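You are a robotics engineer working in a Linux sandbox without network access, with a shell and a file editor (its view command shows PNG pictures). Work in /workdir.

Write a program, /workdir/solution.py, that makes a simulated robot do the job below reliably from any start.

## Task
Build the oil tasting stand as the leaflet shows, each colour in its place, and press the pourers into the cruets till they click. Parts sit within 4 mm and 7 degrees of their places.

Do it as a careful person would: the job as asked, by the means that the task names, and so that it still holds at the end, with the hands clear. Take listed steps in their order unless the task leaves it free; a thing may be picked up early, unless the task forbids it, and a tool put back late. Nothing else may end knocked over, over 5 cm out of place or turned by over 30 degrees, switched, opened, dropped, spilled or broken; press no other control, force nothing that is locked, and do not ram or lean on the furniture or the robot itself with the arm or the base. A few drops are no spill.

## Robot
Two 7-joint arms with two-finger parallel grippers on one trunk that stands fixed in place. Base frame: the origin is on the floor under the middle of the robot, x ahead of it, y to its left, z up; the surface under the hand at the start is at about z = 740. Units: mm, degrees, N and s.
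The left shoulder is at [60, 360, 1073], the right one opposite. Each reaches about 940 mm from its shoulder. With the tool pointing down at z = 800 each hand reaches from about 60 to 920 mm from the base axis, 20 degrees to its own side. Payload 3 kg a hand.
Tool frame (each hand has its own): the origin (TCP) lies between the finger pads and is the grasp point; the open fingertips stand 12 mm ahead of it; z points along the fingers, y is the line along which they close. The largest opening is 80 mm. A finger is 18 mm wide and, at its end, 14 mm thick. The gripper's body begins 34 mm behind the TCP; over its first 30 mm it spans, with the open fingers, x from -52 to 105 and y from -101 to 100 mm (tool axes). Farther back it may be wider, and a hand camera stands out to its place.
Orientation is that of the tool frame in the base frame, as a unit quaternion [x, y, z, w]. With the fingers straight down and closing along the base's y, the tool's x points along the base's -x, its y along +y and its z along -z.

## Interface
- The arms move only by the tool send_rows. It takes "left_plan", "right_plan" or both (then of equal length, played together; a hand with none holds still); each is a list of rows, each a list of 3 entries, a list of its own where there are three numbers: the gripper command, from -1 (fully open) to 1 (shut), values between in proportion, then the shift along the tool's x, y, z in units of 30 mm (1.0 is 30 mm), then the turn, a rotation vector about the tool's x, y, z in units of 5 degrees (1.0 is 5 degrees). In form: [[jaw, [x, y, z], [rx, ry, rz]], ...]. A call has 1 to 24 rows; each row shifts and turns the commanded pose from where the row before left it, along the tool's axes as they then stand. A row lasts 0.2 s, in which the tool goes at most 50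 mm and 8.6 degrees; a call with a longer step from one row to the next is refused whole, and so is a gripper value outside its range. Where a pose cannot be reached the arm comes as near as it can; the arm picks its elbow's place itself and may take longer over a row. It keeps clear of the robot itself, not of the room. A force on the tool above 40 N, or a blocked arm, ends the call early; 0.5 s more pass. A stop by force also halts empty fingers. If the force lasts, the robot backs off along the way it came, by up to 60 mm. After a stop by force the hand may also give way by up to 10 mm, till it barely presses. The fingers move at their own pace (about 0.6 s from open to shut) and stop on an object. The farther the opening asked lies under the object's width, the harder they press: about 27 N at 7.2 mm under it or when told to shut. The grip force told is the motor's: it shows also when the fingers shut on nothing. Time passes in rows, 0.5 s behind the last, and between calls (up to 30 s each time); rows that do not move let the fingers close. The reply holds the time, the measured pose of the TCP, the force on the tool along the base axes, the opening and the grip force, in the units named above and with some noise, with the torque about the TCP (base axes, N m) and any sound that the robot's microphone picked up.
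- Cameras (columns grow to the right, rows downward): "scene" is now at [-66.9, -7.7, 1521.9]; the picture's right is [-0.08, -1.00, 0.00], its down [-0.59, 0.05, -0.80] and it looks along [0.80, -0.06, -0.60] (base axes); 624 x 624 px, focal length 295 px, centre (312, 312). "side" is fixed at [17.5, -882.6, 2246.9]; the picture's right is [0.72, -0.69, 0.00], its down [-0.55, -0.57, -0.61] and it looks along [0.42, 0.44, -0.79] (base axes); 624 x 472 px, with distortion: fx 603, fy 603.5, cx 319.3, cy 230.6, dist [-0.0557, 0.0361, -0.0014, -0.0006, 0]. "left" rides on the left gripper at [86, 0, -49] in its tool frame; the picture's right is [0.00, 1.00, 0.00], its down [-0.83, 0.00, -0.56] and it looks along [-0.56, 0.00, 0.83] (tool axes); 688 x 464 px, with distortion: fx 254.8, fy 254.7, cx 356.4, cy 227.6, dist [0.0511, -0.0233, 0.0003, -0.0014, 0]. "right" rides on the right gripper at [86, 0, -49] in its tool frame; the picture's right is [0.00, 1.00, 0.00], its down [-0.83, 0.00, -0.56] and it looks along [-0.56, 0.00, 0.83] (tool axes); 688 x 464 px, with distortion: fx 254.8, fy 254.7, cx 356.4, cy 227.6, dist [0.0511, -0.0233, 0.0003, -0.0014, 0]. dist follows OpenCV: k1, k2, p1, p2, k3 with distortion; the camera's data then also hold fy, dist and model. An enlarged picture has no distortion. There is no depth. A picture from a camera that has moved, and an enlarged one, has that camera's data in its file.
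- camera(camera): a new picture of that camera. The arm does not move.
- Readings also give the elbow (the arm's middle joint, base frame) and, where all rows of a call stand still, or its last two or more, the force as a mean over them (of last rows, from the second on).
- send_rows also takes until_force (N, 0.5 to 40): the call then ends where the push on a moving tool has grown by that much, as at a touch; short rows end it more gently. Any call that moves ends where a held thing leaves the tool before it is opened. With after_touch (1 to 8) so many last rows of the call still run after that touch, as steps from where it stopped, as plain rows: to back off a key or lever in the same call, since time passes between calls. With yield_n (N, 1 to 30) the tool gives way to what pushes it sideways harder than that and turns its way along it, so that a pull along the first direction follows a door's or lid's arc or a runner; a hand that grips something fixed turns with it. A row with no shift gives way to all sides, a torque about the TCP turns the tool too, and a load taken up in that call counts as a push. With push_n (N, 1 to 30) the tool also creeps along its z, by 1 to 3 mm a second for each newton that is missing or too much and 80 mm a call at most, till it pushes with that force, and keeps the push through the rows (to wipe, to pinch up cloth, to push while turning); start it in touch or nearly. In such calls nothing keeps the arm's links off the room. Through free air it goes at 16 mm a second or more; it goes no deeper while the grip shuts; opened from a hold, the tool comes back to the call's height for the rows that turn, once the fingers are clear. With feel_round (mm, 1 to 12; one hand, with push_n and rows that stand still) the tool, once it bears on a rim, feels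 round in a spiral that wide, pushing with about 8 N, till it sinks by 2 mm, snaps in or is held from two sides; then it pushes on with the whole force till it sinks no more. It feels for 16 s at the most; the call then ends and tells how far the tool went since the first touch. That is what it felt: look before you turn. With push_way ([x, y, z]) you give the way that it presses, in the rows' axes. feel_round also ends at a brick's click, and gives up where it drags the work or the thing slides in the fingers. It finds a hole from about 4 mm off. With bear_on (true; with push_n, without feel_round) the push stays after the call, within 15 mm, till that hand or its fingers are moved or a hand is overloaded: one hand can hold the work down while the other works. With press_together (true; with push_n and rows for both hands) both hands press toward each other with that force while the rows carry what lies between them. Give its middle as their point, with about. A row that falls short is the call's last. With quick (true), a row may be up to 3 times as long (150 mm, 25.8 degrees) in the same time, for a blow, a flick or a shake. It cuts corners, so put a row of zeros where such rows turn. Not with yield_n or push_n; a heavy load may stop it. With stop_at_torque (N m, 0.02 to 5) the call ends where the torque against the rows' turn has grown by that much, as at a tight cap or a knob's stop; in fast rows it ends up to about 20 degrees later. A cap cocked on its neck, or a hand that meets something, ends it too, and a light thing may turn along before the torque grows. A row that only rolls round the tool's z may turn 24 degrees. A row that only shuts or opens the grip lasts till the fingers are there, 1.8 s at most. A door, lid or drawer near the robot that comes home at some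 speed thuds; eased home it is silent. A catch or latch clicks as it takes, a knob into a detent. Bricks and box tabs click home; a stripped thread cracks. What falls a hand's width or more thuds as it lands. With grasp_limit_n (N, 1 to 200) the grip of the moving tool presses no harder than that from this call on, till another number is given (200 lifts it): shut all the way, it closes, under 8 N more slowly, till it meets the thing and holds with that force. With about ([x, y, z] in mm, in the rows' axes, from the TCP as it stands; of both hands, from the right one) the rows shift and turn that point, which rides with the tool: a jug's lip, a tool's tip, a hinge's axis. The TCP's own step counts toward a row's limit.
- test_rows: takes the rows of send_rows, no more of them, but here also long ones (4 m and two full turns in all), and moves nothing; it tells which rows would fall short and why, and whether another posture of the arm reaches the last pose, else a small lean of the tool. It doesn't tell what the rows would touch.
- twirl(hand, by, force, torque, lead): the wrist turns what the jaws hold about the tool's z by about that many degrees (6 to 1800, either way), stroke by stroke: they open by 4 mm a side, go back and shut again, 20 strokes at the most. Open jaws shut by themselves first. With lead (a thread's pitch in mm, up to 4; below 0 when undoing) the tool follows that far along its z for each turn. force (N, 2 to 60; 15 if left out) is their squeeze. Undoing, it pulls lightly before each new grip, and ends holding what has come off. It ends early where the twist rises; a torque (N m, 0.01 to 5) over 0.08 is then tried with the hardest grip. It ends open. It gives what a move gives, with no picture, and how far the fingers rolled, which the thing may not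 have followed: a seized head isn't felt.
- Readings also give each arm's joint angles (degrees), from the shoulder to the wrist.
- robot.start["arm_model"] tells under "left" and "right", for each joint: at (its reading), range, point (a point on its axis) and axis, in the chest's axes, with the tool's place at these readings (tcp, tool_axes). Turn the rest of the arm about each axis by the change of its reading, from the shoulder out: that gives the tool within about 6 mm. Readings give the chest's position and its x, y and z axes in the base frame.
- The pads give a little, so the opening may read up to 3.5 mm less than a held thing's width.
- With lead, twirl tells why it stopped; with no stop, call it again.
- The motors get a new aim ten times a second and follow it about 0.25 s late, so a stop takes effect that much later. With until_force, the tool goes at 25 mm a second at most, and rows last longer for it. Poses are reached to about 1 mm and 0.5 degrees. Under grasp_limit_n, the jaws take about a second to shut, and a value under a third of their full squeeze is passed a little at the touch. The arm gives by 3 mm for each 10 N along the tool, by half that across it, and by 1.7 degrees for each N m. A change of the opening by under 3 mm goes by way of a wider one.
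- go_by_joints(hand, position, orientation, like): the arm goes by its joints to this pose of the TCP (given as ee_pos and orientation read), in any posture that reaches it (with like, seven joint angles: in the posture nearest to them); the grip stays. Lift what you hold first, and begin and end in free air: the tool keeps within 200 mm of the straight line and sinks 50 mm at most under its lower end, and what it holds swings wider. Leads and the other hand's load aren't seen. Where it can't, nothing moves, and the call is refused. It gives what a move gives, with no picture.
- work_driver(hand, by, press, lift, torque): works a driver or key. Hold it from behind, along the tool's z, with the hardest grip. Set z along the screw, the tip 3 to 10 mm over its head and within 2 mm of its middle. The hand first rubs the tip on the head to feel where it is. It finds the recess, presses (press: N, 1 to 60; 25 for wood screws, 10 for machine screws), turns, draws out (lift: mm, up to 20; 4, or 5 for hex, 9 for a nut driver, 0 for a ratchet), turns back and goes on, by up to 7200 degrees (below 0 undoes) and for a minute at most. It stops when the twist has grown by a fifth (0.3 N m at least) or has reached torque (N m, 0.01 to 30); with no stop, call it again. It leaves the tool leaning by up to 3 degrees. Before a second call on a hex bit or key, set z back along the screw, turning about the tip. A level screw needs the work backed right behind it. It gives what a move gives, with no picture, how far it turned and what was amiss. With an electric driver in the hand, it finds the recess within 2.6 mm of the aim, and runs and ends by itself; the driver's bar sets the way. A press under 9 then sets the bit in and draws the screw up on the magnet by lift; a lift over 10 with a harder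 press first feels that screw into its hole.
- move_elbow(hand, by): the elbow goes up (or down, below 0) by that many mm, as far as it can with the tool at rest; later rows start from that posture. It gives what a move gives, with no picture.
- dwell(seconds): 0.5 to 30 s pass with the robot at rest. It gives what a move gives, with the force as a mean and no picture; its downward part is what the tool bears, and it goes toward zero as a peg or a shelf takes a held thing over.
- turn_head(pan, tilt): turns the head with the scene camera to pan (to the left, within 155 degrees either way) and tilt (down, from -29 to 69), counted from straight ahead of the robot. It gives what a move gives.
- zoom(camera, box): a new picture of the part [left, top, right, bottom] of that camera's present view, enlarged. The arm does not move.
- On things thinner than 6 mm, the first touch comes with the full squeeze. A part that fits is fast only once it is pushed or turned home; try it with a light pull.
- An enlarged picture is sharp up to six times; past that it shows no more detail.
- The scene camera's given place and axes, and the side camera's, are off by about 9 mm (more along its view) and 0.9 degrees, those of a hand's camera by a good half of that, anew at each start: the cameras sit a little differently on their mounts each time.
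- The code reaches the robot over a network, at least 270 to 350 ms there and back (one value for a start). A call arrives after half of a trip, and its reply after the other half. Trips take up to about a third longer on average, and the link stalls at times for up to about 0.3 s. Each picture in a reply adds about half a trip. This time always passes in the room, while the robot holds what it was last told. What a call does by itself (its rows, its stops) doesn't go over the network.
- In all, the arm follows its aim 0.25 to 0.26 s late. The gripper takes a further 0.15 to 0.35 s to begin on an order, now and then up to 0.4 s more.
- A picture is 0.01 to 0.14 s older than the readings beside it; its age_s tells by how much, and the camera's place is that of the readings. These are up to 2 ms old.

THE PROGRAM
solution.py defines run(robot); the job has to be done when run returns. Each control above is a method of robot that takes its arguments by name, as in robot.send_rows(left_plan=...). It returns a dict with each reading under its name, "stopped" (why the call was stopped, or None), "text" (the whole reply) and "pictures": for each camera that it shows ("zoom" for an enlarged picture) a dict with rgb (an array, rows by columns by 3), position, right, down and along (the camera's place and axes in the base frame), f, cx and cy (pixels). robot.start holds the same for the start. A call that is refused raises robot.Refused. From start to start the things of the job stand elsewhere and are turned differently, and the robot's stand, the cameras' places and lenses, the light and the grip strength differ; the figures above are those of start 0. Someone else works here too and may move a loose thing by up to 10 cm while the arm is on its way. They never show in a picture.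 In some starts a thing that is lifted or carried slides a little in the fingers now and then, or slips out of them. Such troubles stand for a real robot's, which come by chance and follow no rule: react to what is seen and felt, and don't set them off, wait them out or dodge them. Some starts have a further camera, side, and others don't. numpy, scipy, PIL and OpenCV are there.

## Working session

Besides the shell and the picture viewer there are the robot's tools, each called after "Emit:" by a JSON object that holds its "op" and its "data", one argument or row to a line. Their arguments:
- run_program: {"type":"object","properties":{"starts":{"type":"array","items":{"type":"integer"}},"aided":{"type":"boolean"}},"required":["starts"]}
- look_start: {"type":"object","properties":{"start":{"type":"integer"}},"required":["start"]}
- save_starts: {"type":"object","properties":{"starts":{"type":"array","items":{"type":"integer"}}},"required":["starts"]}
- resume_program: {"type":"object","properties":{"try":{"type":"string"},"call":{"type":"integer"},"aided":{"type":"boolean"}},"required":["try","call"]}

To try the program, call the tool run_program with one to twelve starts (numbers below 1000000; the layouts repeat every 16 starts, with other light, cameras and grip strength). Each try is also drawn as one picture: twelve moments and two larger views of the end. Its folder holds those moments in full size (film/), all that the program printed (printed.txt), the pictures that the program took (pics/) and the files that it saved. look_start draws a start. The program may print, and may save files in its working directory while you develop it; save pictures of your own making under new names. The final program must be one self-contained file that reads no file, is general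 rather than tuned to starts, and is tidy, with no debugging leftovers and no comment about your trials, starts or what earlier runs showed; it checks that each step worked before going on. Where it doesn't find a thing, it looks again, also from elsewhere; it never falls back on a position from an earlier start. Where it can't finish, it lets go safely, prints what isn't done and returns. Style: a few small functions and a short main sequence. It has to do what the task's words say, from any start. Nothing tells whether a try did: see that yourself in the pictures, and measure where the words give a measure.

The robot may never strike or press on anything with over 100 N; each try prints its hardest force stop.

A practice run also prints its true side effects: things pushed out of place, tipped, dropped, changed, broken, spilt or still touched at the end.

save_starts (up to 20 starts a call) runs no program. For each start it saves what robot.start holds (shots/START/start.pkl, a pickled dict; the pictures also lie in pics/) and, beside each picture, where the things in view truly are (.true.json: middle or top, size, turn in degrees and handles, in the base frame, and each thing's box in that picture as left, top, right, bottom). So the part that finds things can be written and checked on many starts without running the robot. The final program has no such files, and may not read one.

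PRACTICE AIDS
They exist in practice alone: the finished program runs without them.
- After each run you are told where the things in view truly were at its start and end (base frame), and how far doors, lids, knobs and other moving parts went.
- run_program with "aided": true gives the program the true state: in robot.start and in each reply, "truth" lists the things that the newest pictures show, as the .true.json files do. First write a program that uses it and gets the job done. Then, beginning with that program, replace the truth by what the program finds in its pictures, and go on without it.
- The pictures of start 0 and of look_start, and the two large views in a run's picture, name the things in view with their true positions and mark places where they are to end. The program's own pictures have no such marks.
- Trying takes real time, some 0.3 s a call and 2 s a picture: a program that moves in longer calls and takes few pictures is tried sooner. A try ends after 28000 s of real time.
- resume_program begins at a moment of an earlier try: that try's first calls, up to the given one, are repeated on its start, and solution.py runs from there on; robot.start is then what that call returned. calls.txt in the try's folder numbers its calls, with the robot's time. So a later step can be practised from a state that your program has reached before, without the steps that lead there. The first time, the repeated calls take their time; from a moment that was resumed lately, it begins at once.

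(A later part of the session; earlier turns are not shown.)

```bash
cd /workdir; cat src/c_plan.py
```

```text
# ---------------------------------------------------------------- room for the hand

HAND_BOXES = np.array([
    [(-22, -102, -50), (22, 102, -34)], [(-32, -104, -98), (32, 104, -50)],      # palm
    [(-52, -16, -82), (-28, 16, -40)], [(-48, -92, -160), (48, 92, -98)],        # its back, flange
    [(72, -15, -72), (105, 15, -34)], [(30, -7, -84), (75, 7, -58)]], float)     # camera, its stalk
FINGER_BOXES = np.array([[(-9, 0, -7), (9, 14, 12)], [(-10, 8, -15), (10, 20, -7)],
                         [(-11, 6, -34), (11, 26.5, -15)]], float)
FINGER = Shape([block(*(high - low)[:2], low[2], high[2], y=(low + high)[1] / 2) for low, high in FINGER_BOXES])
PALM = Shape([block(44, 204, -50, -34)], step=50.0)
GROUND = np.array([[(-230, -900, -40), (600, 900, 2)], [(-95, -181, 0), (95, 181, 26)]], float)     # table, board
WRIST_BACK, WRIST_OFFSET, WRIST_RADIUS = 207.0, 88.0, 55.0
UPPER_ARM, FOREARM, ARM_LENGTH = 326.6, 392.8, 714.0
SIDESTEPS = (-70, 0), (-50, 60), (-50, -60), (0, 80), (0, -80)


def finger_boxes(gap):
    one = FINGER_BOXES + (0, gap / 2, 0)
    return np.concatenate([one, np.sort(one * (1, -1, 1), axis=1)])


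def headroom(bench, pose, points):
    """How far the points, given in the frame of a pose, stay from the table and the board."""
    return box_distances(GROUND, apply(inv(bench.board.pose) @ pose, points)).min()


def wrist_balls(arm, pose):
    """Middles of the balls that the wrist may fill, in the tool's frame. It juts out roughly toward the elbow."""
    elbow, joint = arm.shoulder, np.array([(WRIST_OFFSET, y, -WRIST_BACK) for y in (0, -70, 70)])
    for _ in range(3):
        x, y, _ = apply(inv(pose), elbow)
        jut = np.degrees(np.arctan2(y, x))
        span = apply(pose @ turn(z=jut), joint[0]) - arm.shoulder
        length = np.linalg.norm(span)
        lift = np.arcsin(span[2] / length) + np.arccos(
            np.clip((UPPER_ARM ** 2 + length ** 2 - FOREARM ** 2) / (2 * UPPER_ARM * length), -1, 1))
        elbow = arm.shoulder + UPPER_ARM * np.r_[np.cos(lift) * unit(span[:2]), np.sin(lift)]
    easing = np.clip((-45 - (wrap(arm.outward * jut + 45) - 45)) * 0.6, -50, 50) * arm.outward
    return np.concatenate([apply(turn(z=jut + swing), joint) for swing in (0, easing)] + [[(0, 0, -WRIST_BACK)]])


def clearance(bench, arm, poses, gap, obstacles):
    """The least distance of a hand at these poses, and of its load, from the ground and the obstacles' points."""
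    boxes, least = np.concatenate([HAND_BOXES, finger_boxes(gap)]), 99.0
    for pose in poses:
        points, balls = apply(inv(pose), obstacles), wrist_balls(arm, pose)
        near = points[(np.abs(points - (25, 0, -70)) < (110, 135, 115)).all(1)]
        wrist = cdist(balls, points[points[:, 2] < -120]).min(initial=headroom(bench, pose, balls)) - WRIST_RADIUS
        least = box_distances(boxes, near).min(initial=min(least, wrist, headroom(bench, pose, corners_of(HAND_BOXES))))
        if arm.load:
            least = min(least, headroom(bench, pose @ arm.hold, arm.load.shape.corners))
            least = box_distances(arm.load.shape.boxes, apply(inv(arm.hold), points)).min(initial=least)
        if least < 0:
            break
    return least


def roll(arm, pose):
    """How far a hand is turned, the way that its wrist goes farthest, from having its camera on the far side."""
    x, y = pose[:2, 3] - arm.shoulder[:2]
    return wrap(arm.outward * (heading(pose) + 180 - np.degrees(np.arctan2(y, x))) - 120) + 120


def strain(arm, pose):
    """How awkward a pose is for an arm; infinite where it is out of reach."""
    x, y, z = apply(inv(pose), arm.shoulder)
    stretch, rolled = np.hypot(np.hypot(x, y) - WRIST_OFFSET, z + WRIST_BACK), roll(arm, pose)
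    if stretch > ARM_LENGTH or not -28 < rolled < 270:
        return np.inf
    outward = pose[:2, 3] - arm.shoulder[:2]
    forward = np.degrees(np.arcsin(pose[:2, 2] @ unit(outward)))
    cramped = max(forward - 25 - (np.linalg.norm(outward) - 480) / 10, 0)
    return max(stretch - 680, 0) / 8 + abs(rolled - 10) / 50 + max(-rolled - 10, rolled - 140, 0) / 20 + cramped / 8


def swing_round(arm, a, b):
    """The corner, if one is needed, that takes a hand from a to b the way round that its wrist allows."""
    by = arm.outward * (roll(arm, b) - roll(arm, a))
    by += wrap(heading(b) - heading(a) - by)
    pitch = np.degrees(np.arcsin([a[2, 0], b[2, 0]])).mean()
    return [shift(*(a + b)[:3, 3] / 2) @ attitude(heading(a) + 180 + by / 2, pitch)] if abs(by) > 120 else []


def route(bench, arm, goal):
    """The corners of a free way to the goal: out of the tight place, across, and in again. A load is kept low."""
    def room(*corners):
        if any(strain(arm, corner) == np.inf for corner in corners[1:]):
            return -np.inf
        poses = sum((between(a, b, 15) for a, b in zip(corners, corners[1:])), [corners[0]])
        return clearance(bench, arm, poses, max(arm.opening, arm.gap), obstacles)

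    def ways_out(end, z, sidesteps):
        top, needed = at_height(end, max(z, end[2, 3])), min(room(end) - 1, 10)
        ways = [[top]] + [[shift(*step) @ pose for pose in way] for step in sidesteps for way in ([top], [end, top])]
        return [way for way in ways if room(way[-1]) > 15 and room(end, *way) > needed][:3]

    obstacles = bench.obstacles(arm.load)
    heights = np.arange(min(arm.pose[2, 3], goal[2, 3]), bench.table + 420, 20)
    for sidesteps in ((), SIDESTEPS):
        for z in sorted(heights, key=lambda z: z < bench.table + 150 and not arm.load):
            for out, back in itertools.product(ways_out(arm.pose, z, sidesteps), ways_out(goal, z, sidesteps)):
                middle = swing_round(arm, out[-1], back[-1])
                if room(out[-1], *middle, back[-1]) > 15:
                    return *out, *middle, *back[::-1], goal
    raise Trouble(f"the {arm.side} hand finds no free way")
```

```bash
cd /workdir; cat src/f_job.py
```

```text
# ---------------------------------------------------------------- choosing a grasp

# Where a part is to go (a seat on the board, or else a spot to wait on), the hand's pose on it,
# and how it is turned from that goal when it is let go.
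Plan = namedtuple("Plan", "cost part seat spot arm grip hand release")
LET_GO = 8.0                                # the fingers open this much wider to let go
NEAR = 175.0                                # within this, one part may keep the hand from another
EASY, DETOUR = 9.0, 6.0                     # what an easy plan costs at most; what setting a part aside adds


def way_off(part, pose, hand, frame=UPRIGHT):
    """The shift up the frame's z that takes the hand clear of a part at this pose."""
    top = ((apply(pose, part.shape.corners) - hand[:3, 3]) @ frame[:3, 2]).max()
    return frame[:3, 2] * (top + (54 if fallen(pose) else 32))


def taking(part, pose, grip, hand):
    """The hand's pose on a part at this pose, and the shift by which it comes and goes."""
    take = pose @ turn(y=-grip.tip) @ hand
    return take, way_off(part, pose, take, pose @ grip.frame)


def putting(part, pose, hand):
    """The same for putting it there."""
    return pose @ hand, np.maximum(way_off(part, pose, pose @ hand), (0, 0, part.kind.entry + 10))


def neighbours(bench, part, pose):
    """The points of other things that may be in the hand's way at a part."""
    own_rack = part.kind.rack if bench.is_ready(part, pose) else None
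    points = np.concatenate([apply(thing.pose, thing.shape.skin) for thing in bench.things(part)
                             if thing.shape is not own_rack])
    near = np.linalg.norm(points[:, :2] - pose[:2, 3], axis=1) < 380
    return points[near & (points[:, 2] > min(part.shape.lowest(pose) + 4, bench.table + BOARD_TOP + 1))]


def awkwardness(bench, arm, pose, off, opening, obstacles):
    """How much is against the hand coming to a pose in a straight line, from this far off."""
    cost = max(strain(arm, pose), strain(arm, shift(*off) @ pose))
    if cost == np.inf or headroom(bench, pose, corners_of(finger_boxes(opening))) < -5:
        return np.inf
    key = arm, opening, *pose.round(2).flat, *off.round()
    if key not in bench.rooms:
        way = [shift(*off * t) @ pose for t in np.linspace(0, 1, 4)]
        bench.rooms[key] = clearance(bench, arm, way, opening, obstacles)
    return cost + max(12 - bench.rooms[key], 0) ** 2 / 16 if bench.rooms[key] > 2 else np.inf


def holds(bench, part, start, grips):
    """The ways to take hold of a part at the start: the cost of each, the arm, the grip and the hand's pose."""
    here, found = neighbours(bench, part, start), []
    for arm, grip in itertools.product(bench.arms, [grip for grip in grips if lean(start @ grip.frame) < grip.slant]):
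        for pitch in grip.pitches:
            against = grip.cost + abs(pitch - np.mean(grip.pitches)) / 20
            takes = [(against + awkwardness(bench, arm, *taking(part, start, grip, hand), grip.opening, here), hand)
                     for hand in grip.hands(pitch)]
            takes = sorted(takes, key=lambda take: take[0])[:1 if len(grip.spins) > 1 else None]
            found += [(cost, arm, grip, hand) for cost, hand in takes if cost < np.inf]
    return found


def firm_holds(bench, part, start):
    return holds(bench, part, start, [grip for grip in part.kind.grips if grip.firm])


def plans(bench, part, ways, seat=None, spot=None):
    """The plans that put a part, held in one of these ways, in a seat or down on a spot."""
    goal = bench.place(part.kind, seat) if spot is None else spot
    there = neighbours(bench, part, goal)
    for first, arm, grip, hand in ways:
        for release in grip.releases(goal):
            cost = awkwardness(bench, arm, *putting(part, goal @ release, hand), grip.width + LET_GO, there)
            if cost < np.inf:
                yield Plan(first + cost + DETOUR * (seat is None), part, seat, spot, arm, grip, hand, release)


def target(bench, plan):
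    return (bench.place(plan.part.kind, plan.seat) if plan.spot is None else plan.spot) @ plan.release


def own_seats(bench, part):
    return [seat for seat in bench.free_seats(part.kind) if part.colour == (part.kind.colour or bench.colours[seat])]


def free_spots(bench, part):
    """Poses on clear places of the table in which a part could wait, the nearest first."""
    shape, (x, y) = part.shape, part.pose[:2, 3]
    places = itertools.product(np.arange(570, max(x, 720), 35), y + np.arange(-280, 281, 35))
    rests = [rest for rest in part.kind.rests if lean(rest) < lean(part.pose) + 75]
    for place, rest in itertools.product(sorted(places, key=lambda at: np.hypot(at[0] - x, at[1] - y)), rests):
        spot = shape.resting(shift(*place - apply(rest, shape.middle)[:2]) @ rest, bench.table)
        skin = apply(spot, shape.skin[::5])
        if skin[:, 0].min() > 535 and abs(place[1]) < max(abs(y) + 1, 400) and bench.gaps(skin, part).min() > 16:
            yield spot


def detours(bench, part, away_from=()):
    """The plans that set a part aside, on the nearest spot from which it is easy to go on, or at least possible."""
    def onward(spot):
        goals = [(seat, None) for seat in own_seats(bench, part)] + [(None, rack) for rack in racks if fallen(spot)]
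        firm_ways = firm_holds(bench, part, spot)
        return (plan.cost for goal in goals for plan in plans(bench, part, firm_ways, *goal))

    ways = holds(bench, part, part.pose, part.kind.grips) or holds(bench, part, part.pose, part.kind.snatches)
    if not ways:
        return []
    racks = bench.vacant_racks(part.kind)
    spots = (spot for spot in free_spots(bench, part) if all(distance(spot, other.pose) > NEAR for other in away_from))
    spots = racks + list(itertools.islice(spots, 300 if fallen(part.pose) else 45))
    limits = [(EASY - 3, 14), (EASY + 1, 14), (14, 18), (20, np.inf)] if fallen(part.pose) else [(EASY - 3, np.inf)]
    for (most_on, most_there), spot in itertools.product(limits, spots):
        if any(cost < most_on for cost in onward(spot)):
            found = [plan for plan in plans(bench, part, ways, spot=spot) if plan.cost < most_there]
            if found:
                return found
    return []


def options(bench, kind, parts):
    """The next moves for some parts. Seats are filled from right to left; a part that is hard to get at is set aside."""
    found = []
    for seat in bench.free_seats(kind):
        found += [plan for part in parts if seat in own_seats(bench, part)
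                  for plan in plans(bench, part, firm_holds(bench, part, part.pose), seat)]
        if any(plan.cost < EASY or fallen(plan.part.pose) for plan in found):
            return found
    return found + [plan for part in parts for plan in detours(bench, part)]


def making_room(bench, parts):
    """The plans that set aside the nearest of the things that stand round the parts."""
    def gap(other):
        return min((distance(part.pose, other.pose) for part in parts), default=np.inf)

    near = [other for kind in (DISHES, POSTS, CRUETS) for other in bench.loose(kind) if 0 < gap(other) < NEAR]
    return next(filter(None, (detours(bench, other, parts) for other in sorted(near, key=gap))), [])


def in_reach(bench, plan):
    take, off = taking(plan.part, plan.part.pose, plan.grip, plan.hand)
    put, up = putting(plan.part, target(bench, plan), plan.hand)
    return plan.arm.reaches(shift(*off) @ take, take, shift(*off) @ take, shift(*up) @ put, put)


def choose(bench, kind):
    """The next move of a step; a part that has gone astray comes first."""
    bench.rooms = {}
    astray = [part for part in bench.loose(kind) if not bench.is_ready(part, part.pose)]
    found = options(bench, kind, astray) or options(bench, kind, bench.loose(kind)) or making_room(bench, astray)
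    if not found:
        raise Trouble(f"no {kind.name} can be found and reached")
    found.sort(key=lambda plan: plan.cost)
    for _ in range(2):
        for plan in found[:12]:
            if in_reach(bench, plan):
                return plan
        park(bench, bench.arms)
    return found[0]


# ---------------------------------------------------------------- taking a part

def is_gone(bench, view, part):
    """Whether a place where a part should plainly show holds nothing of its colour."""
    core = apply(part.pose, part.shape.core)
    shown = view.shows(core, bench.things(part))
    return shown.mean() > 0.5 and sample(view.mask(part.colour), view.project(core))[shown].mean() < 0.05


def vantage(bench, arm, pose):
    """A free pose at or over the given one from which the hand's camera looks straight down."""
    poses = [shift(*pose[:3, 3] + (0, 0, up)) @ attitude(heading(pose) + 180, 25) for up in range(0, 140, 20)]
    return next((one for one in poses if strain(arm, one) < np.inf
                 and clearance(bench, arm, [one], arm.opening, bench.obstacles()) > 15), pose)


def approach(bench, plan, wary):
    """Brings the open hand over the part and looks. Returns whether the plan still holds."""
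    def against(pose):
        way = taking(part, pose, plan.grip, plan.hand)
        return awkwardness(bench, arm, *way, plan.grip.opening, neighbours(bench, part, pose))

    arm, part, expected = plan.arm, plan.part, plan.part.pose
    take, off = taking(part, part.pose, plan.grip, plan.hand)
    arm.opening = plan.grip.opening
    travel(bench, arm, vantage(bench, arm, shift(*off) @ take) if plan.grip.lying else shift(*off) @ take)
    close, wide = arm.camera.look(apply(part.pose, part.shape.corners), 30), arm.camera.look()
    if not look_again(bench, [close, wide], part):
        raise Trouble(f"the {part} is not where it was")
    for other in bench.loose() if wary else ():
        if other is not part and distance(other.pose, part.pose) < 220 and is_gone(bench, wide, other):
            raise Trouble(f"the {other} is not where it was")
    return (distance(part.pose, expected) < 5 and angle(part.pose, expected) < 10
            and against(part.pose) < against(expected) + 1.5)


def pick_up(bench, plan):
    arm, part = plan.arm, plan.part
    take, off = taking(part, part.pose, plan.grip, plan.hand)
    travel(bench, arm, shift(*off - 8 * unit(off)) @ take)
    arm.slide((take - arm.pose)[:3, 3], 2.5 if fallen(part.pose) else 5, until_force=6)
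    LOG('down', part, 0, arm.pose, take)
    if distance(arm.pose, take) > (8 if fallen(part.pose) else 4):
        raise Trouble(f"the fingers met something on their way down to the {part}")
    arm.grip(SHUT)
    if not plan.grip.width - 4 < arm.gap < (plan.grip.width + 4 if plan.grip.firm else plan.grip.opening - 3):
        raise Trouble(f"the fingers did not close on the {part}")
    short = (inv(take) @ arm.pose)[:3, 3] * (1, 0, 1)
    arm.carry(part, arm.pose @ shift(*-short) @ inv(plan.hand))
    arm.slide(off, 10)


# ---------------------------------------------------------------- putting it in

AIMS = (0, 0), (1.5, 0), (-1.5, 0), (0, 1.5), (0, -1.5), (0, 0)


def slides(plan):
    """How far down the part may have slid while the fingers still hold the same piece of it."""
    tips = apply(plan.grip.frame, np.array(plan.grip.at))[2]
    feet, tops = plan.part.shape.boxes[:, :, 2].T
    least = 0 if plan.part.last is None else -6             # a dropped part may have lain higher than it seemed
    return np.arange(least, max(tops[feet < max(tips, 1)].max() - tips, 7), 6)


def check_hold(bench, plan):
    """Sees how the part lies in the fingers now: as before, slid down, or swung round. Returns the hand's view."""
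    arm, part = plan.arm, plan.part
    corners, others = apply(part.pose, part.shape.corners), bench.things(part)
    grasped, pivot = arm.pose @ inv(plan.hand), shift(*arm.pose[:3, 3]) @ turn(z=heading(arm.pose))
    swing, spin = min(120 / distance(arm.pose, part.pose), 2), 1.5 if part.kind.yaws else 0
    cases = [(part.pose, (2, 1, 1, swing / 3, swing, spin), 0),
             *((shift(z=-by) @ grasped, (2, 1, 3, swing / 3, swing, spin), 0.05) for by in slides(plan)),
             *((pivot @ shift(z=-2) @ turn(y=by) @ inv(pivot) @ grasped, (5, 1, 8, 1, 10, spin), 0.12)
               for by in (-16, 0, 16, 32))]
    if plan.grip.edge_on:
        support, pose = likeliest(bench.head.look(corners, 40), part.shape, cases, others + arm.hand(), pivot)
        LOG('head', part, support, pose, part.pose)
        cases = [(pose, (0, 1.5, 0, swing / 2, 0, spin), 0)] if support > SEEN else cases
    view = arm.camera.look(corners, 45)
    support, pose = likeliest(view, part.shape, cases, others, pivot)
    LOG('hold', part, [support], pose, part.pose)
    if support < SEEN:
        raise Trouble(f"it cannot be seen how the {part} lies in the fingers")
    arm.carry(part, pose)
    return view


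def check_host(bench, host, place, view):
    """Sees where the thing that is to take a part in stands now."""
    play = np.array((1, 1, 0, 0, 0, 0.25 if host.kind.yaws else 0))
    cases = [(host.pose, 2 * play, 0), (host.pose, 5 * play, 0.06)]
    support, pose = likeliest(view, host.shape, cases, bench.things(host), place)
    LOG('host', host, support, pose @ inv(host.pose) @ place, place)
    if support < SEEN:
        raise Trouble(f"the {host} is not where it was")
    bench.note(host, pose)


def sink(arm, goal):
    """Lowers the load till it touches. On a long way down it is steered back onto its line."""
    for above in (10, 5) if distance(arm.load.pose, goal) > 40 else ():
        if arm.slide((shift(z=above) @ goal - arm.load.pose)[:3, 3], 2, until_force=5):
            return
    arm.slide((0, 0, (goal - arm.load.pose)[2, 3] - 5), 2, until_force=5)


def insert(arm, goal, entry, feel=2.5):
    """Lowers the load into its place. If it meets the rim, tries a little to each side and then feels round.
    Returns whether it went in."""
    def height():
        return arm.load.pose[2, 3] - goal[2, 3]

    def ease_down(if_under):
        if 1.5 + entry / 30 < height() < if_under:
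            arm.press(7, int(np.clip(height() / 2, 8, 24)), yield_n=1)
            LOG('yield', arm.load, 0, arm.load.pose, goal)

    for x, y in AIMS:
        arm.go(shift(x, y, entry + 7) @ goal @ inv(arm.hold))
        for above, gain in ((entry + 5, 1), (entry + 3, 0.6)):
            arm.slide((shift(x, y, above) @ goal - arm.load.pose)[:3, 3] * (gain, gain, 1), 5)
        LOG('aim', arm.load, 0, arm.load.pose, goal)
        sink(arm, goal)
        LOG('lowered', arm.load, 0, arm.load.pose, goal)
        ease_down(entry - 4)
        if not entry or height() < entry / 2:
            break
    else:
        arm.press(7, 3, feel_round=feel)
        LOG('felt', arm.load, 0, arm.load.pose, goal)
        ease_down(entry - 3)
    return height() < max(5, entry / 4)


def clicked(arm):
    return arm.heard.rfind("snap") > arm.heard.rfind("pop")


def click_home(plan):
    """Presses a pourer till it clicks: as it is held, or else with the fingertips on its collar."""
    arm = plan.arm
    if not clicked(arm):
        arm.press(12, 3, feel_round=4)
        LOG('pressed', arm.load, 1, arm.pose, arm.pose)
    if not clicked(arm):
        arm.grip(plan.grip.width + LET_GO)
        arm.slide((0, 0, 20), 10)
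        arm.grip(13)
        arm.slide((0, 0, -35), 2, until_force=12)
        LOG('pressed', plan.part, 2, arm.pose, arm.pose)


def let_go(plan):
    arm = plan.arm
    arm.grip(max(arm.gap, plan.grip.width) + LET_GO)
    arm.slide(way_off(plan.part, arm.pose @ inv(plan.hand), arm.pose), 15)


def set_down(bench, plan, spot):
    """Puts the load down on a spot or, where there is no way there, straight down."""
    arm, part, rack = plan.arm, plan.part, plan.part.kind.rack
    entry = rack.height - part.shape.lowest(UPRIGHT) if rack and bench.is_ready(part, spot) else 0
    goal = spot @ turn(y=-plan.grip.tip)
    try:
        travel(bench, arm, shift(z=entry + 20) @ goal @ inv(arm.hold))
        with contextlib.suppress(Trouble):
            check_hold(bench, plan)
        insert(arm, goal, entry)
        part.pose = spot
    except Trouble:
        if arm.load:
            arm.slide((0, 0, bench.table - part.shape.lowest(part.pose)), 3, until_force=4)
        raise
    finally:
        let_go(plan)


def lower_in(bench, plan):
    """Holds the load over its seat, looks, and lowers it in; after a miss it looks again and feels more widely."""
    arm, part, kind = plan.arm, plan.part, plan.part.kind
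    hover, feel = shift(z=kind.entry + 12), 2.5
    for _ in range(7):
        travel(bench, arm, hover @ target(bench, plan) @ inv(arm.hold))
        view = check_hold(bench, plan)
        check_host(bench, bench.host(kind, plan.seat), target(bench, plan), view)
        goal = target(bench, plan)
        if distance(part.pose, hover @ goal) < 5 and angle(part.pose, goal) < 4:
            if insert(arm, goal, kind.entry, feel):
                return
            arm.slide((0, 0, (hover @ goal - part.pose)[2, 3]), 10)
            feel = 5
    raise Trouble(f"the {part} does not go in")


def put_in(bench, plan):
    """Builds the load in, lets go, and checks that it sits in its place."""
    arm, part, kind = plan.arm, plan.part, plan.part.kind
    arm.heard = ""
    lower_in(bench, plan)
    goal = target(bench, plan)
    if kind is POURERS:
        click_home(plan)
    let_go(plan)
    view = (bench.head if plan.grip.edge_on else arm.camera).look(apply(part.pose, part.shape.corners), 25)
    support, part.pose = likeliest(view, part.shape, [(goal, (4, 4, 0, 0, 0, 1 if kind.yaws else 0), 0)],
                                   bench.things(part) + arm.hand())
    LOG('after', part, support, part.pose, goal, arm.heard)
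    if support < SEEN or distance(part.pose, goal) > (3 if kind.loose_fit else 7):
        raise Trouble(f"the {part} does not sit in its place")
    if kind is POURERS and not clicked(arm):
        raise Trouble(f"the {part} has not clicked")
    part.seat, part.pose = plan.seat, goal


def move(bench, plan):
    """Carries a plan out. Whatever happens, the hand ends empty and clear of the part."""
    origin = plan.part.pose
    try:
        pick_up(bench, plan)
        if plan.spot is None:
            put_in(bench, plan)
        else:
            set_down(bench, plan, target(bench, plan))
            plan.part.pose = plan.spot
    except Exception:
        if plan.arm.load:
            set_down(bench, plan, origin)
        else:
            let_go(plan)
        raise


def build(bench, kind):
    """One step of the leaflet: puts in all parts of a kind. After a trouble it looks round afresh."""
    bench.step, troubles = kind, 0
    for _ in range(len(kind.seats) + 20):
        plan = None
        try:
            plan = choose(bench, kind)
            LOG('plan', plan.part, plan.cost, plan.part.pose, plan.spot, plan.arm.side, [*plan.part.kind.grips, *plan.part.kind.snatches].index(plan.grip), rotvec(plan.hand @ turn(x=180)).round(), round(angle(plan.release, UPRIGHT)))
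            if approach(bench, plan, wary=troubles < 2):
                move(bench, plan)
        except Trouble as trouble:
            print(f"Trouble: {trouble}.")
            LOG('trouble', None, 0, None, None, str(trouble))
            troubles += 1 if plan else 3
            if troubles > 5:
                break
            survey(bench)
            if not bench.loose(kind):
                break
        if not bench.free_seats(kind):
            return
    raise Trouble(f"the {kind.name} step cannot be finished")


def run(robot):
    bench = Bench(robot)
    try:
        get_ready(bench)
        survey(bench)
        for kind in STEPS:
            build(bench, kind)
    except (Trouble, robot.Refused) as trouble:
        print(f"Giving up: {trouble}.")
    try:
        park(bench, bench.arms)
    except (Trouble, robot.Refused) as trouble:
        print(f"The hands stay where they are: {trouble}.")
    left = ", ".join(str(part) for part in bench.parts if part.seat is None)
    print(f"Not done: {left}." if left else "The stand is built.")
```

```bash
cd /workdir; cat src/a_geometry.py
```

```text
"""Builds the oil tasting stand in the order of its leaflet. Lengths in mm, angles in degrees."""
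import contextlib
import functools
import itertools
from collections import namedtuple
from dataclasses import dataclass

import cv2
import numpy as np
from scipy.optimize import least_squares
from scipy.spatial import ConvexHull
from scipy.spatial.distance import cdist
from scipy.spatial.transform import Rotation


class Trouble(Exception):
    """A step went wrong; the text says how."""


# ---------------------------------------------------------------- poses (4 x 4 matrices)

def shift(x=0.0, y=0.0, z=0.0):
    pose = np.eye(4)
    pose[:3, 3] = x, y, z
    return pose


def turn(x=0.0, y=0.0, z=0.0):
    pose = np.eye(4)
    pose[:3, :3] = cv2.Rodrigues(np.radians([x, y, z], dtype=float))[0]
    return pose


def nudge(six):
    return shift(*six[:3]) @ turn(*six[3:])


def inv(pose):
    return np.linalg.inv(pose)


def apply(pose, points):
    return points @ pose[:3, :3].T + pose[:3, 3]


def rotvec(pose):
    return Rotation.from_matrix(pose[:3, :3]).as_rotvec(degrees=True)


def heading(pose):
    """Which way a pose faces, told by its y axis, which stays level when it tips over."""
    return np.degrees(np.arctan2(-pose[0, 1], pose[1, 1]))


def lean(pose):
    return np.degrees(np.arccos(np.clip(pose[2, 2], -1, 1)))


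def fallen(pose):
    return lean(pose) > 1


def wrap(angle, period=360):
    return (angle + period / 2) % period - period / 2


def distance(a, b):
    return np.linalg.norm(a[:3, 3] - b[:3, 3])


def angle(a, b):
    return np.linalg.norm(rotvec(inv(a) @ b))


def at_height(pose, z):
    return shift(z=z - pose[2, 3]) @ pose


def between(a, b, step):
    """Evenly spaced poses from a (left out) to b."""
    spin = rotvec(inv(a) @ b)
    count = int(np.ceil(max(distance(a, b) / step, angle(a, b) / 7.5, 1)))
    return [shift(*(b - a)[:3, 3] * t) @ a @ turn(*spin * t) for t in np.arange(1, count + 1) / count]


def attitude(azimuth, pitch):
    """Fingers down, then pitched toward the azimuth; the camera rides on the far side."""
    return turn(z=azimuth) @ turn(y=-pitch) @ turn(x=180)


# ---------------------------------------------------------------- shapes
# A solid is convex: a stack of level rings. A thing's origin is the middle of its foot,
# with x pointing away from the person who faces it.

def circle(radius, z, x=0.0, y=0.0):
    a = np.linspace(0, 2 * np.pi, 48, endpoint=False)
    return np.c_[x + radius * np.cos(a), y + radius * np.sin(a), np.full(len(a), z)]


def oblong(depth, width, z, x=0.0, y=0.0, bevel=0.01):
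    a, b = depth / 2, width / 2
    half = [(a, bevel - b), (a, b - bevel), (a - bevel, b), (bevel - a, b)]
    return np.array([(x + s * u, y + s * v, z) for s in (1, -1) for u, v in half])


def turned(*profile, x=0.0):
    return np.array([circle(radius, z, x) for radius, z in profile])


def block(depth, width, low, high, bevel=0.01, x=0.0, y=0.0):
    return np.array([oblong(depth, width, z, x, y, bevel) for z in (low, high)])


def resample(ring, step):
    """Points at even steps round a closed polygon, and the side that each lies on."""
    sides = np.roll(ring, -1, 0) - ring
    lengths = np.linalg.norm(sides, axis=1)
    ends = np.cumsum(lengths)
    count = max(int(ends[-1] / step), 1)
    at = (np.arange(count) + 0.5) * ends[-1] / count
    side = np.minimum(np.searchsorted(ends, at), len(ring) - 1)
    share = 1 - (ends[side] - at) / np.maximum(lengths[side], 1e-9)
    return side, share


def on_ring(ring, side, share):
    return ring[side] + share[:, None] * (ring[(side + 1) % len(ring)] - ring[side])


def unit(vectors):
    return vectors / np.maximum(np.linalg.norm(vectors, axis=-1, keepdims=True), 1e-9)


def corners_of(boxes):
    picks = np.array(list(itertools.product((0, 1), repeat=3)))
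    return np.where(picks, boxes[:, None, 1], boxes[:, None, 0]).reshape(-1, 3)


def box_distances(boxes, points):
    """How far each point lies from the nearest of the boxes; below 0 inside."""
    beyond = np.maximum(boxes[:, None, 0] - points, points - boxes[:, None, 1])
    return (np.linalg.norm(np.maximum(beyond, 0), axis=2) + np.minimum(beyond.max(2), 0)).min(0)


def edges_of(solid, step):
    """Points along a solid's edges, each with the edge's direction and the normals of its two faces."""
    along, rising = np.roll(solid, -1, 1) - solid, solid[1:] - solid[:-1]
    cap = np.broadcast_to((0.0, 0.0, 1.0), solid[:1].shape)
    faces = np.concatenate([-cap, unit(np.cross(along[1:] + along[:-1], rising)), cap])
    rows = []
    for level, ring in enumerate(solid):
        side, share = resample(ring, step)
        rows.append(np.stack([on_ring(ring, side, share), along[level, side], *faces[level:level + 2, side]], 1))
    for level, up in enumerate(rising):
        count = round(np.linalg.norm(up, axis=1).mean() / step)
        rows += [np.stack([solid[level] + up * (k + 0.5) / count, up, faces[level + 1],
                           np.roll(faces[level + 1], 1, 0)], 1) for k in range(count)]
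    return np.concatenate(rows)


class Shape:
    """Solids, and the rims of the holes in their top faces."""

    def __init__(self, solids, rims=(), step=2.0):
        self.corners = np.concatenate([solid.reshape(-1, 3) for solid in solids])
        self.height = self.corners[:, 2].max()
        self.boxes = np.array([(solid.min((0, 1)), solid.max((0, 1))) for solid in solids])
        self.hulls = [np.unique(ConvexHull(solid.reshape(-1, 3)).equations.round(3), axis=0) for solid in solids]
        self.edges = np.concatenate([edges_of(solid, step) for solid in solids]
                                    + [edges_of(rim[None], step) * [[1], [1], [0], [0]] for rim in rims])
        rings = [low + (high - low) * t for solid in solids for low, high in zip(solid, solid[1:])
                 for t in np.linspace(1, 0, int(np.abs(high - low).max() / 6) + 1, endpoint=False)]
        self.skin = np.concatenate([on_ring(ring, *resample(ring, 6)) for ring in rings])
        cloud = np.random.default_rng(0).uniform(self.corners.min(0), self.corners.max(0), (2000, 3))
        inside = np.any([(cloud @ hull[:, :3].T + hull[:, 3] < -2).all(1) for hull in self.hulls], axis=0)
        self.core, self.middle = cloud[inside][:40], (self.corners.min(0) + self.corners.max(0)) / 2

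    def lowest(self, pose):
        return (self.corners @ pose[2, :3]).min() + pose[2, 3]

    def resting(self, pose, level):
        """The pose, raised or lowered till the shape rests on the level."""
        return shift(z=level - self.lowest(pose)) @ pose

    def hides(self, eye, points, grown):
        """Which points this shape, grown by a margin, hides from the eye."""
        hidden = np.zeros(len(points), bool)
        for hull in self.hulls:
            start, end = hull[:, :3] @ eye + hull[:, 3] - grown, points @ hull[:, :3].T + hull[:, 3] - grown
            crossing = start / (start - end + 1e-12)
            enters, leaves = np.where(end < start, crossing, 0).max(1), np.where(end < start, 1, crossing).min(1)
            hidden |= np.maximum(enters, 0) < np.minimum(leaves, 1)
        return hidden

    def outline(self, eye):
        """The points on the edges that show to the eye, and the edges' directions."""
        points, along, one, other = self.edges.transpose(1, 0, 2)
        facing = [((eye - points) * normal).sum(1) >= 0 for normal in (one, other)]
        shown = np.flatnonzero((facing[0] != facing[1]) | (facing[0] & ((one * other).sum(1) < 0.75)))
        shown = shown[~self.hides(eye, points[shown], -0.3)]
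        return points[shown], unit(along[shown])


# ---------------------------------------------------------------- the kit

COLOURS = "yellow", "green", "red", "blue"
LANES = (102, 34, -34, -102)                # left to right, on the board
BOARD_TOP, SEAT_DEPTH = 24.0, 14.0
SEAT = BOARD_TOP - SEAT_DEPTH
BOARD_EDGE = BOARD_TOP - 1.5                # edges are bevelled; the shapes give them where they show
BOARD = Shape([block(188, 360, 2, BOARD_EDGE)],
              [oblong(7.2, 45.2, BOARD_EDGE, -80, y) for y in LANES]
              + [circle(24.9, BOARD_EDGE, -34, y) for y in LANES]
              + [oblong(25, 25, BOARD_EDGE, 36, y) for y in (156, -156)] + [oblong(14.8, 25, BOARD_EDGE, 79)], 4.0)
TILE = Shape([block(5.6, 42.8, 0, 39.3)])
DISH = Shape([turned((22.5, 0), (24, 1.5), (24, 28.2), (22.8, 28.7))], [circle(20.4, 28.7)])
POST = Shape([block(24, 24, 0, 63.6, 0.5), turned((4, 62), (4, 81), (2.8, 83), (1, 84))])
RAIL = Shape([block(57, 344, 0, 8.7)],
             [circle(23.3, 8.7, 0, y) for y in LANES] + [circle(4.8, 8.7, 0, y) for y in (156, -156)], 4.0)
CRUET = Shape([turned((20.7, 0), (21.7, 1), (21.7, 74), (19.3, 84), (9, 101)), turned((11.9, 88), (11.9, 113.3))],
              [circle(7.1, 113.3)])
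POURER = Shape([turned((6, -13), (6, 1)), turned((11.1, 0), (11.1, 12.3)), turned((4.4, 11), (2.1, 44))], step=1.5)
SIGN = Shape([block(14, 24, 0, 179, 0.8), block(8, 130, 177, 221)])
# The leaflet leans back; its origin is under the middle of the row of discs in its plan of the stand.
LEAFLET = Shape([np.array([oblong(4, 424, 0, -15, 101), oblong(4, 424, 264, 135, 101)])], step=50.0)
DISC_HEIGHT, DISC_SIZE, DISC_PITCH = 30.8, 17.0, 25.1

ANY_WAY, END_TO_END, UPRIGHT, LYING = range(-180, 180, 15), (90, -90), np.eye(4), turn(y=90)


@dataclass(eq=False)
class Grip:
    """A way to hold a part that stands, or that lies with its top ahead."""
    at: tuple                               # where the fingertips' lowest edge comes to
    width: float                            # the part's width there
    opening: float                          # the fingers' opening on their way to it
    azimuths: tuple = (0,)                  # the ways that the hand may face
    spins: tuple = (0,)                     # by how much the part may be turned about its axis when it is put
    pitches: tuple = range(0, 60, 5)
    cost: float = 0                         # how much is against this grip
    tip: float = 0                          # how far it tips the part to reach it
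    firm: bool = True                       # whether it will do for building the part in
    lying: bool = False
    edge_on: bool = False                   # whether the hand's camera then sees the part edge on
    slant: float = 75                       # how far its frame may lean
    sways: tuple = (0,)                     # how far the hand may lean to the side

    @property
    def frame(self):
        """The frame, on the part, that the grip is given in."""
        return inv(LYING) if self.lying else UPRIGHT

    def hands(self, pitch):
        """The hand's poses on the part."""
        tips = 12 * np.cos(np.radians(pitch)) + 9 * abs(np.sin(np.radians(pitch)))
        return [self.frame @ shift(*self.at) @ shift(z=tips) @ attitude(azimuth, pitch) @ turn(x=sway)
                for azimuth in self.azimuths for sway in self.sways]

    def releases(self, goal):
        """The ways in which the part may be turned from a goal when it is let go there."""
        if not self.firm and self.lying != fallen(goal):
            return []
        return [UPRIGHT] if fallen(goal) else [turn(z=spin) for spin in self.spins]


class Pinch(Grip):
    """A grip on the faces of a tile that stands on an edge or a corner. To lie down, the tile is let go leaning."""
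    frame = None

    def __init__(self, askew):
        frame = shift(*TILE.middle) @ turn(x=askew)
        half = apply(inv(frame), TILE.corners)[:, 2].max()
        super().__init__((0, 0, 2 * half - 20), 6, 30, END_TO_END, pitches=range(-20, 25, 10),
                         cost=3, firm=False, slant=30)
        self.frame = frame @ shift(z=-half)

    def releases(self, goal):
        return [self.frame @ turn(y=-70) @ inv(self.frame) if fallen(goal) else UPRIGHT]


@dataclass(eq=False)
class Kind:
    """A kind of part."""
    name: str
    shape: Shape
    seats: list                             # its places on the board
    grips: list = ()
    falls: list = ()                        # the attitudes in which it may end when it drops
    rests: list = ()                        # those in which it may be set aside
    colour: str = None                      # None: that of its lane
    yaws: range = None                      # how it may be turned as it stands ready; None: it is round
    stands: float = 0                       # how high it stands ready
    rack: Shape = None                      # and in what
    host: "Kind" = None                     # what takes it in at its seat
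    entry: float = SEAT_DEPTH               # and how deep
    loose_fit: bool = False                 # whether it has play enough there to end out of place
    snatches: list = ()                     # the grips of last resort


def seats(x, ys, z):
    return [shift(x, y, z) for y in ys]


def attitudes(tilts, rolls=(0,), yaws=ANY_WAY):
    return [turn(z=yaw) @ turn(x=roll) @ turn(y=tilt) for tilt in tilts for roll in rolls for yaw in yaws]


def righting_grips(at, width, spins=(0,)):
    """Grips that stand a fallen part up again."""
    return [Grip(at, width, width + more, (0,), spins, (-30, -25, -20), cost, lying=True)
            for more, cost in ((18, 0), (8, 3))]


def shifting_grips(at, width, azimuths=(0, 180)):
    """Grips that move a fallen part as it lies."""
    return [Grip(at, width, width + more, azimuths, (0,), range(-30, 61, 5), cost, firm=False, lying=True)
            for more, cost in ((18, 0), (8, 3))]


def snatching_grips(z, width, skews):
    """Shallow grips, askew and leaning, that fetch a fallen part out of a tight place by its foot."""
    return [Grip((5 + more + skew / 4, 0, z), width, width + 11 + 0.6 * skew + sway / 4, sorted({skew, -skew}), (0,),
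                 range(10, 66, 5), (skew + sway - more) / 5, firm=False, lying=True, sways=sorted({sway, -sway}))
            for skew in skews for sway in (0, 15) for more in (0, 10)]


LAID_DOWN = attitudes([90], yaws=ANY_WAY[::2])
ON_A_CORNER = [leaning @ turn(x=45) for leaning in attitudes((0, 20, 40, 60))]
BASE = Kind("board", BOARD, [UPRIGHT], colour="walnut", yaws=range(-21, 22, 3))
TILES = Kind("tile", TILE, seats(-80, LANES, SEAT),
             [Grip((0, 0, 19), 44, 58), Grip((0, 0, 26), 44, 54, cost=2), *righting_grips((34, 0, -4), 44),
              *shifting_grips((20, 0, -4), 44), *shifting_grips((20, 0, -4), 40, END_TO_END),
              *map(Pinch, range(0, 360, 45))],
             attitudes((0, 15, 30, 50, 70, 90), (-25, 0, 25)) + ON_A_CORNER, LAID_DOWN,
             yaws=range(-45, 46, 15), stands=5, rack=Shape([block(54, 58, -5, 12)]), host=BASE)
DISHES = Kind("dish", DISH, seats(-34, LANES, SEAT),
              [Grip((0, 0, 17), 47, 66, ANY_WAY, ANY_WAY), Grip((0, 0, 17), 47, 55, ANY_WAY, ANY_WAY, cost=3),
               *righting_grips((22, 0, -6), 47), *shifting_grips((14, 0, -6), 47),
               *shifting_grips((14, 0, -6), 30, END_TO_END)],
              [UPRIGHT, *attitudes((15, 30, 50, 70, 90))],
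              [UPRIGHT, *attitudes([20], yaws=ANY_WAY[::2]), *LAID_DOWN], host=BASE)
POSTS = Kind("post", POST, seats(36, (156, -156), SEAT),
             [Grip((0, 0, 42), 24, 44, (0, 90, -90)), Grip((0, 0, 68), 8, 28, ANY_WAY, cost=2, firm=False),
              *righting_grips((50, 0, -6), 24, (0, 90, -90)), *shifting_grips((20, 0, -4), 24),
              *shifting_grips((50, 0, -4), 24), *shifting_grips((74, 0, -5), 8),
              *shifting_grips((32, 0, 5), 64, END_TO_END)],
             attitudes((0, 20, 45, 70, 90, 110), (-30, 0, 30)), attitudes([0], yaws=(0, 20, -20)) + LAID_DOWN,
             "oak", range(-45, 45, 10), host=BASE, snatches=snatching_grips(2, 24, (0, 10, 20, 30, 45)))
RAILS = Kind("rail", RAIL, seats(36, [0], SEAT + 65.5),
             [Grip((-1.5, 0, -5), 24, 46), Grip((-1.5, -68, -5), 24, 46, cost=4)],
             attitudes(range(-30, 31, 15), range(-15, 16, 5), range(-20, 21, 4)), [],
             "oak", range(-16, 17, 2), 12, host=BASE, entry=20)
CRUETS = Kind("cruet", CRUET, seats(36, LANES, BOARD_TOP),
              [Grip((0, 0, 99), 24, 46, ANY_WAY, ANY_WAY), *righting_grips((102, 0, -6), 24, ANY_WAY),
               *shifting_grips((45, 0, -6), 43)],
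              [UPRIGHT, *attitudes(range(15, 120, 15))], [UPRIGHT, *LAID_DOWN], host=BASE, entry=60, loose_fit=True)
POURERS = Kind("pourer", POURER, seats(36, LANES, BOARD_TOP + 115),
               [Grip((0, 0, 3), 22, 40, ANY_WAY, ANY_WAY, range(0, 45, 5)), *righting_grips((11, 0, -6), 22, ANY_WAY),
                *shifting_grips((6, 0, -5), 22, (0, 180, 30, -30, 150, -150)), *shifting_grips((25, 0, -4), 8),
                *shifting_grips((-11, 0, -4), 12), *shifting_grips((16, 0, -5), 58, END_TO_END)],
               [UPRIGHT, *attitudes((25, 50, 75, 90, 105))], LAID_DOWN,
               "steel", None, 18, Shape([block(36, 36, -18, -2)]), CRUETS, 13)
SIGNS = Kind("sign", SIGN, seats(79, [0], SEAT),
             [Grip((0, side * 10, 190), 8, 32 + 5 * tip, [side * 90], (0,), range(-25, 10, 5), 2 * tip, tip, edge_on=True)
              for side in (1, -1) for tip in (0, 2, 3, 4, 6, 8, 9)]
             + righting_grips((150, 0, -6), 24) + shifting_grips((140, 0, -6), 24),
             attitudes((-6, 0, 6), (-6, 0, 6), (-15, 0, 15)) + attitudes((80, 90, 100), yaws=range(0, 360, 8)), LAID_DOWN,
             "slate", range(-45, 46, 15), 5, Shape([block(44, 54, -5, 20)]), BASE)
STEPS = TILES, DISHES, POSTS, RAILS, CRUETS, POURERS, SIGNS


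@dataclass(eq=False)
class Thing:
    """Something on the table. A part has a kind; once it is built in, it also has the number of its seat."""
    shape: Shape
    pose: np.ndarray = None
    colour: str = None
    kind: Kind = None
    seat: int = None
    last: np.ndarray = None                 # where it was before it went missing

    def lose(self):
        self.pose, self.last = None, self.pose

    def __str__(self):
        return f"{self.colour} {self.kind.name}"
```

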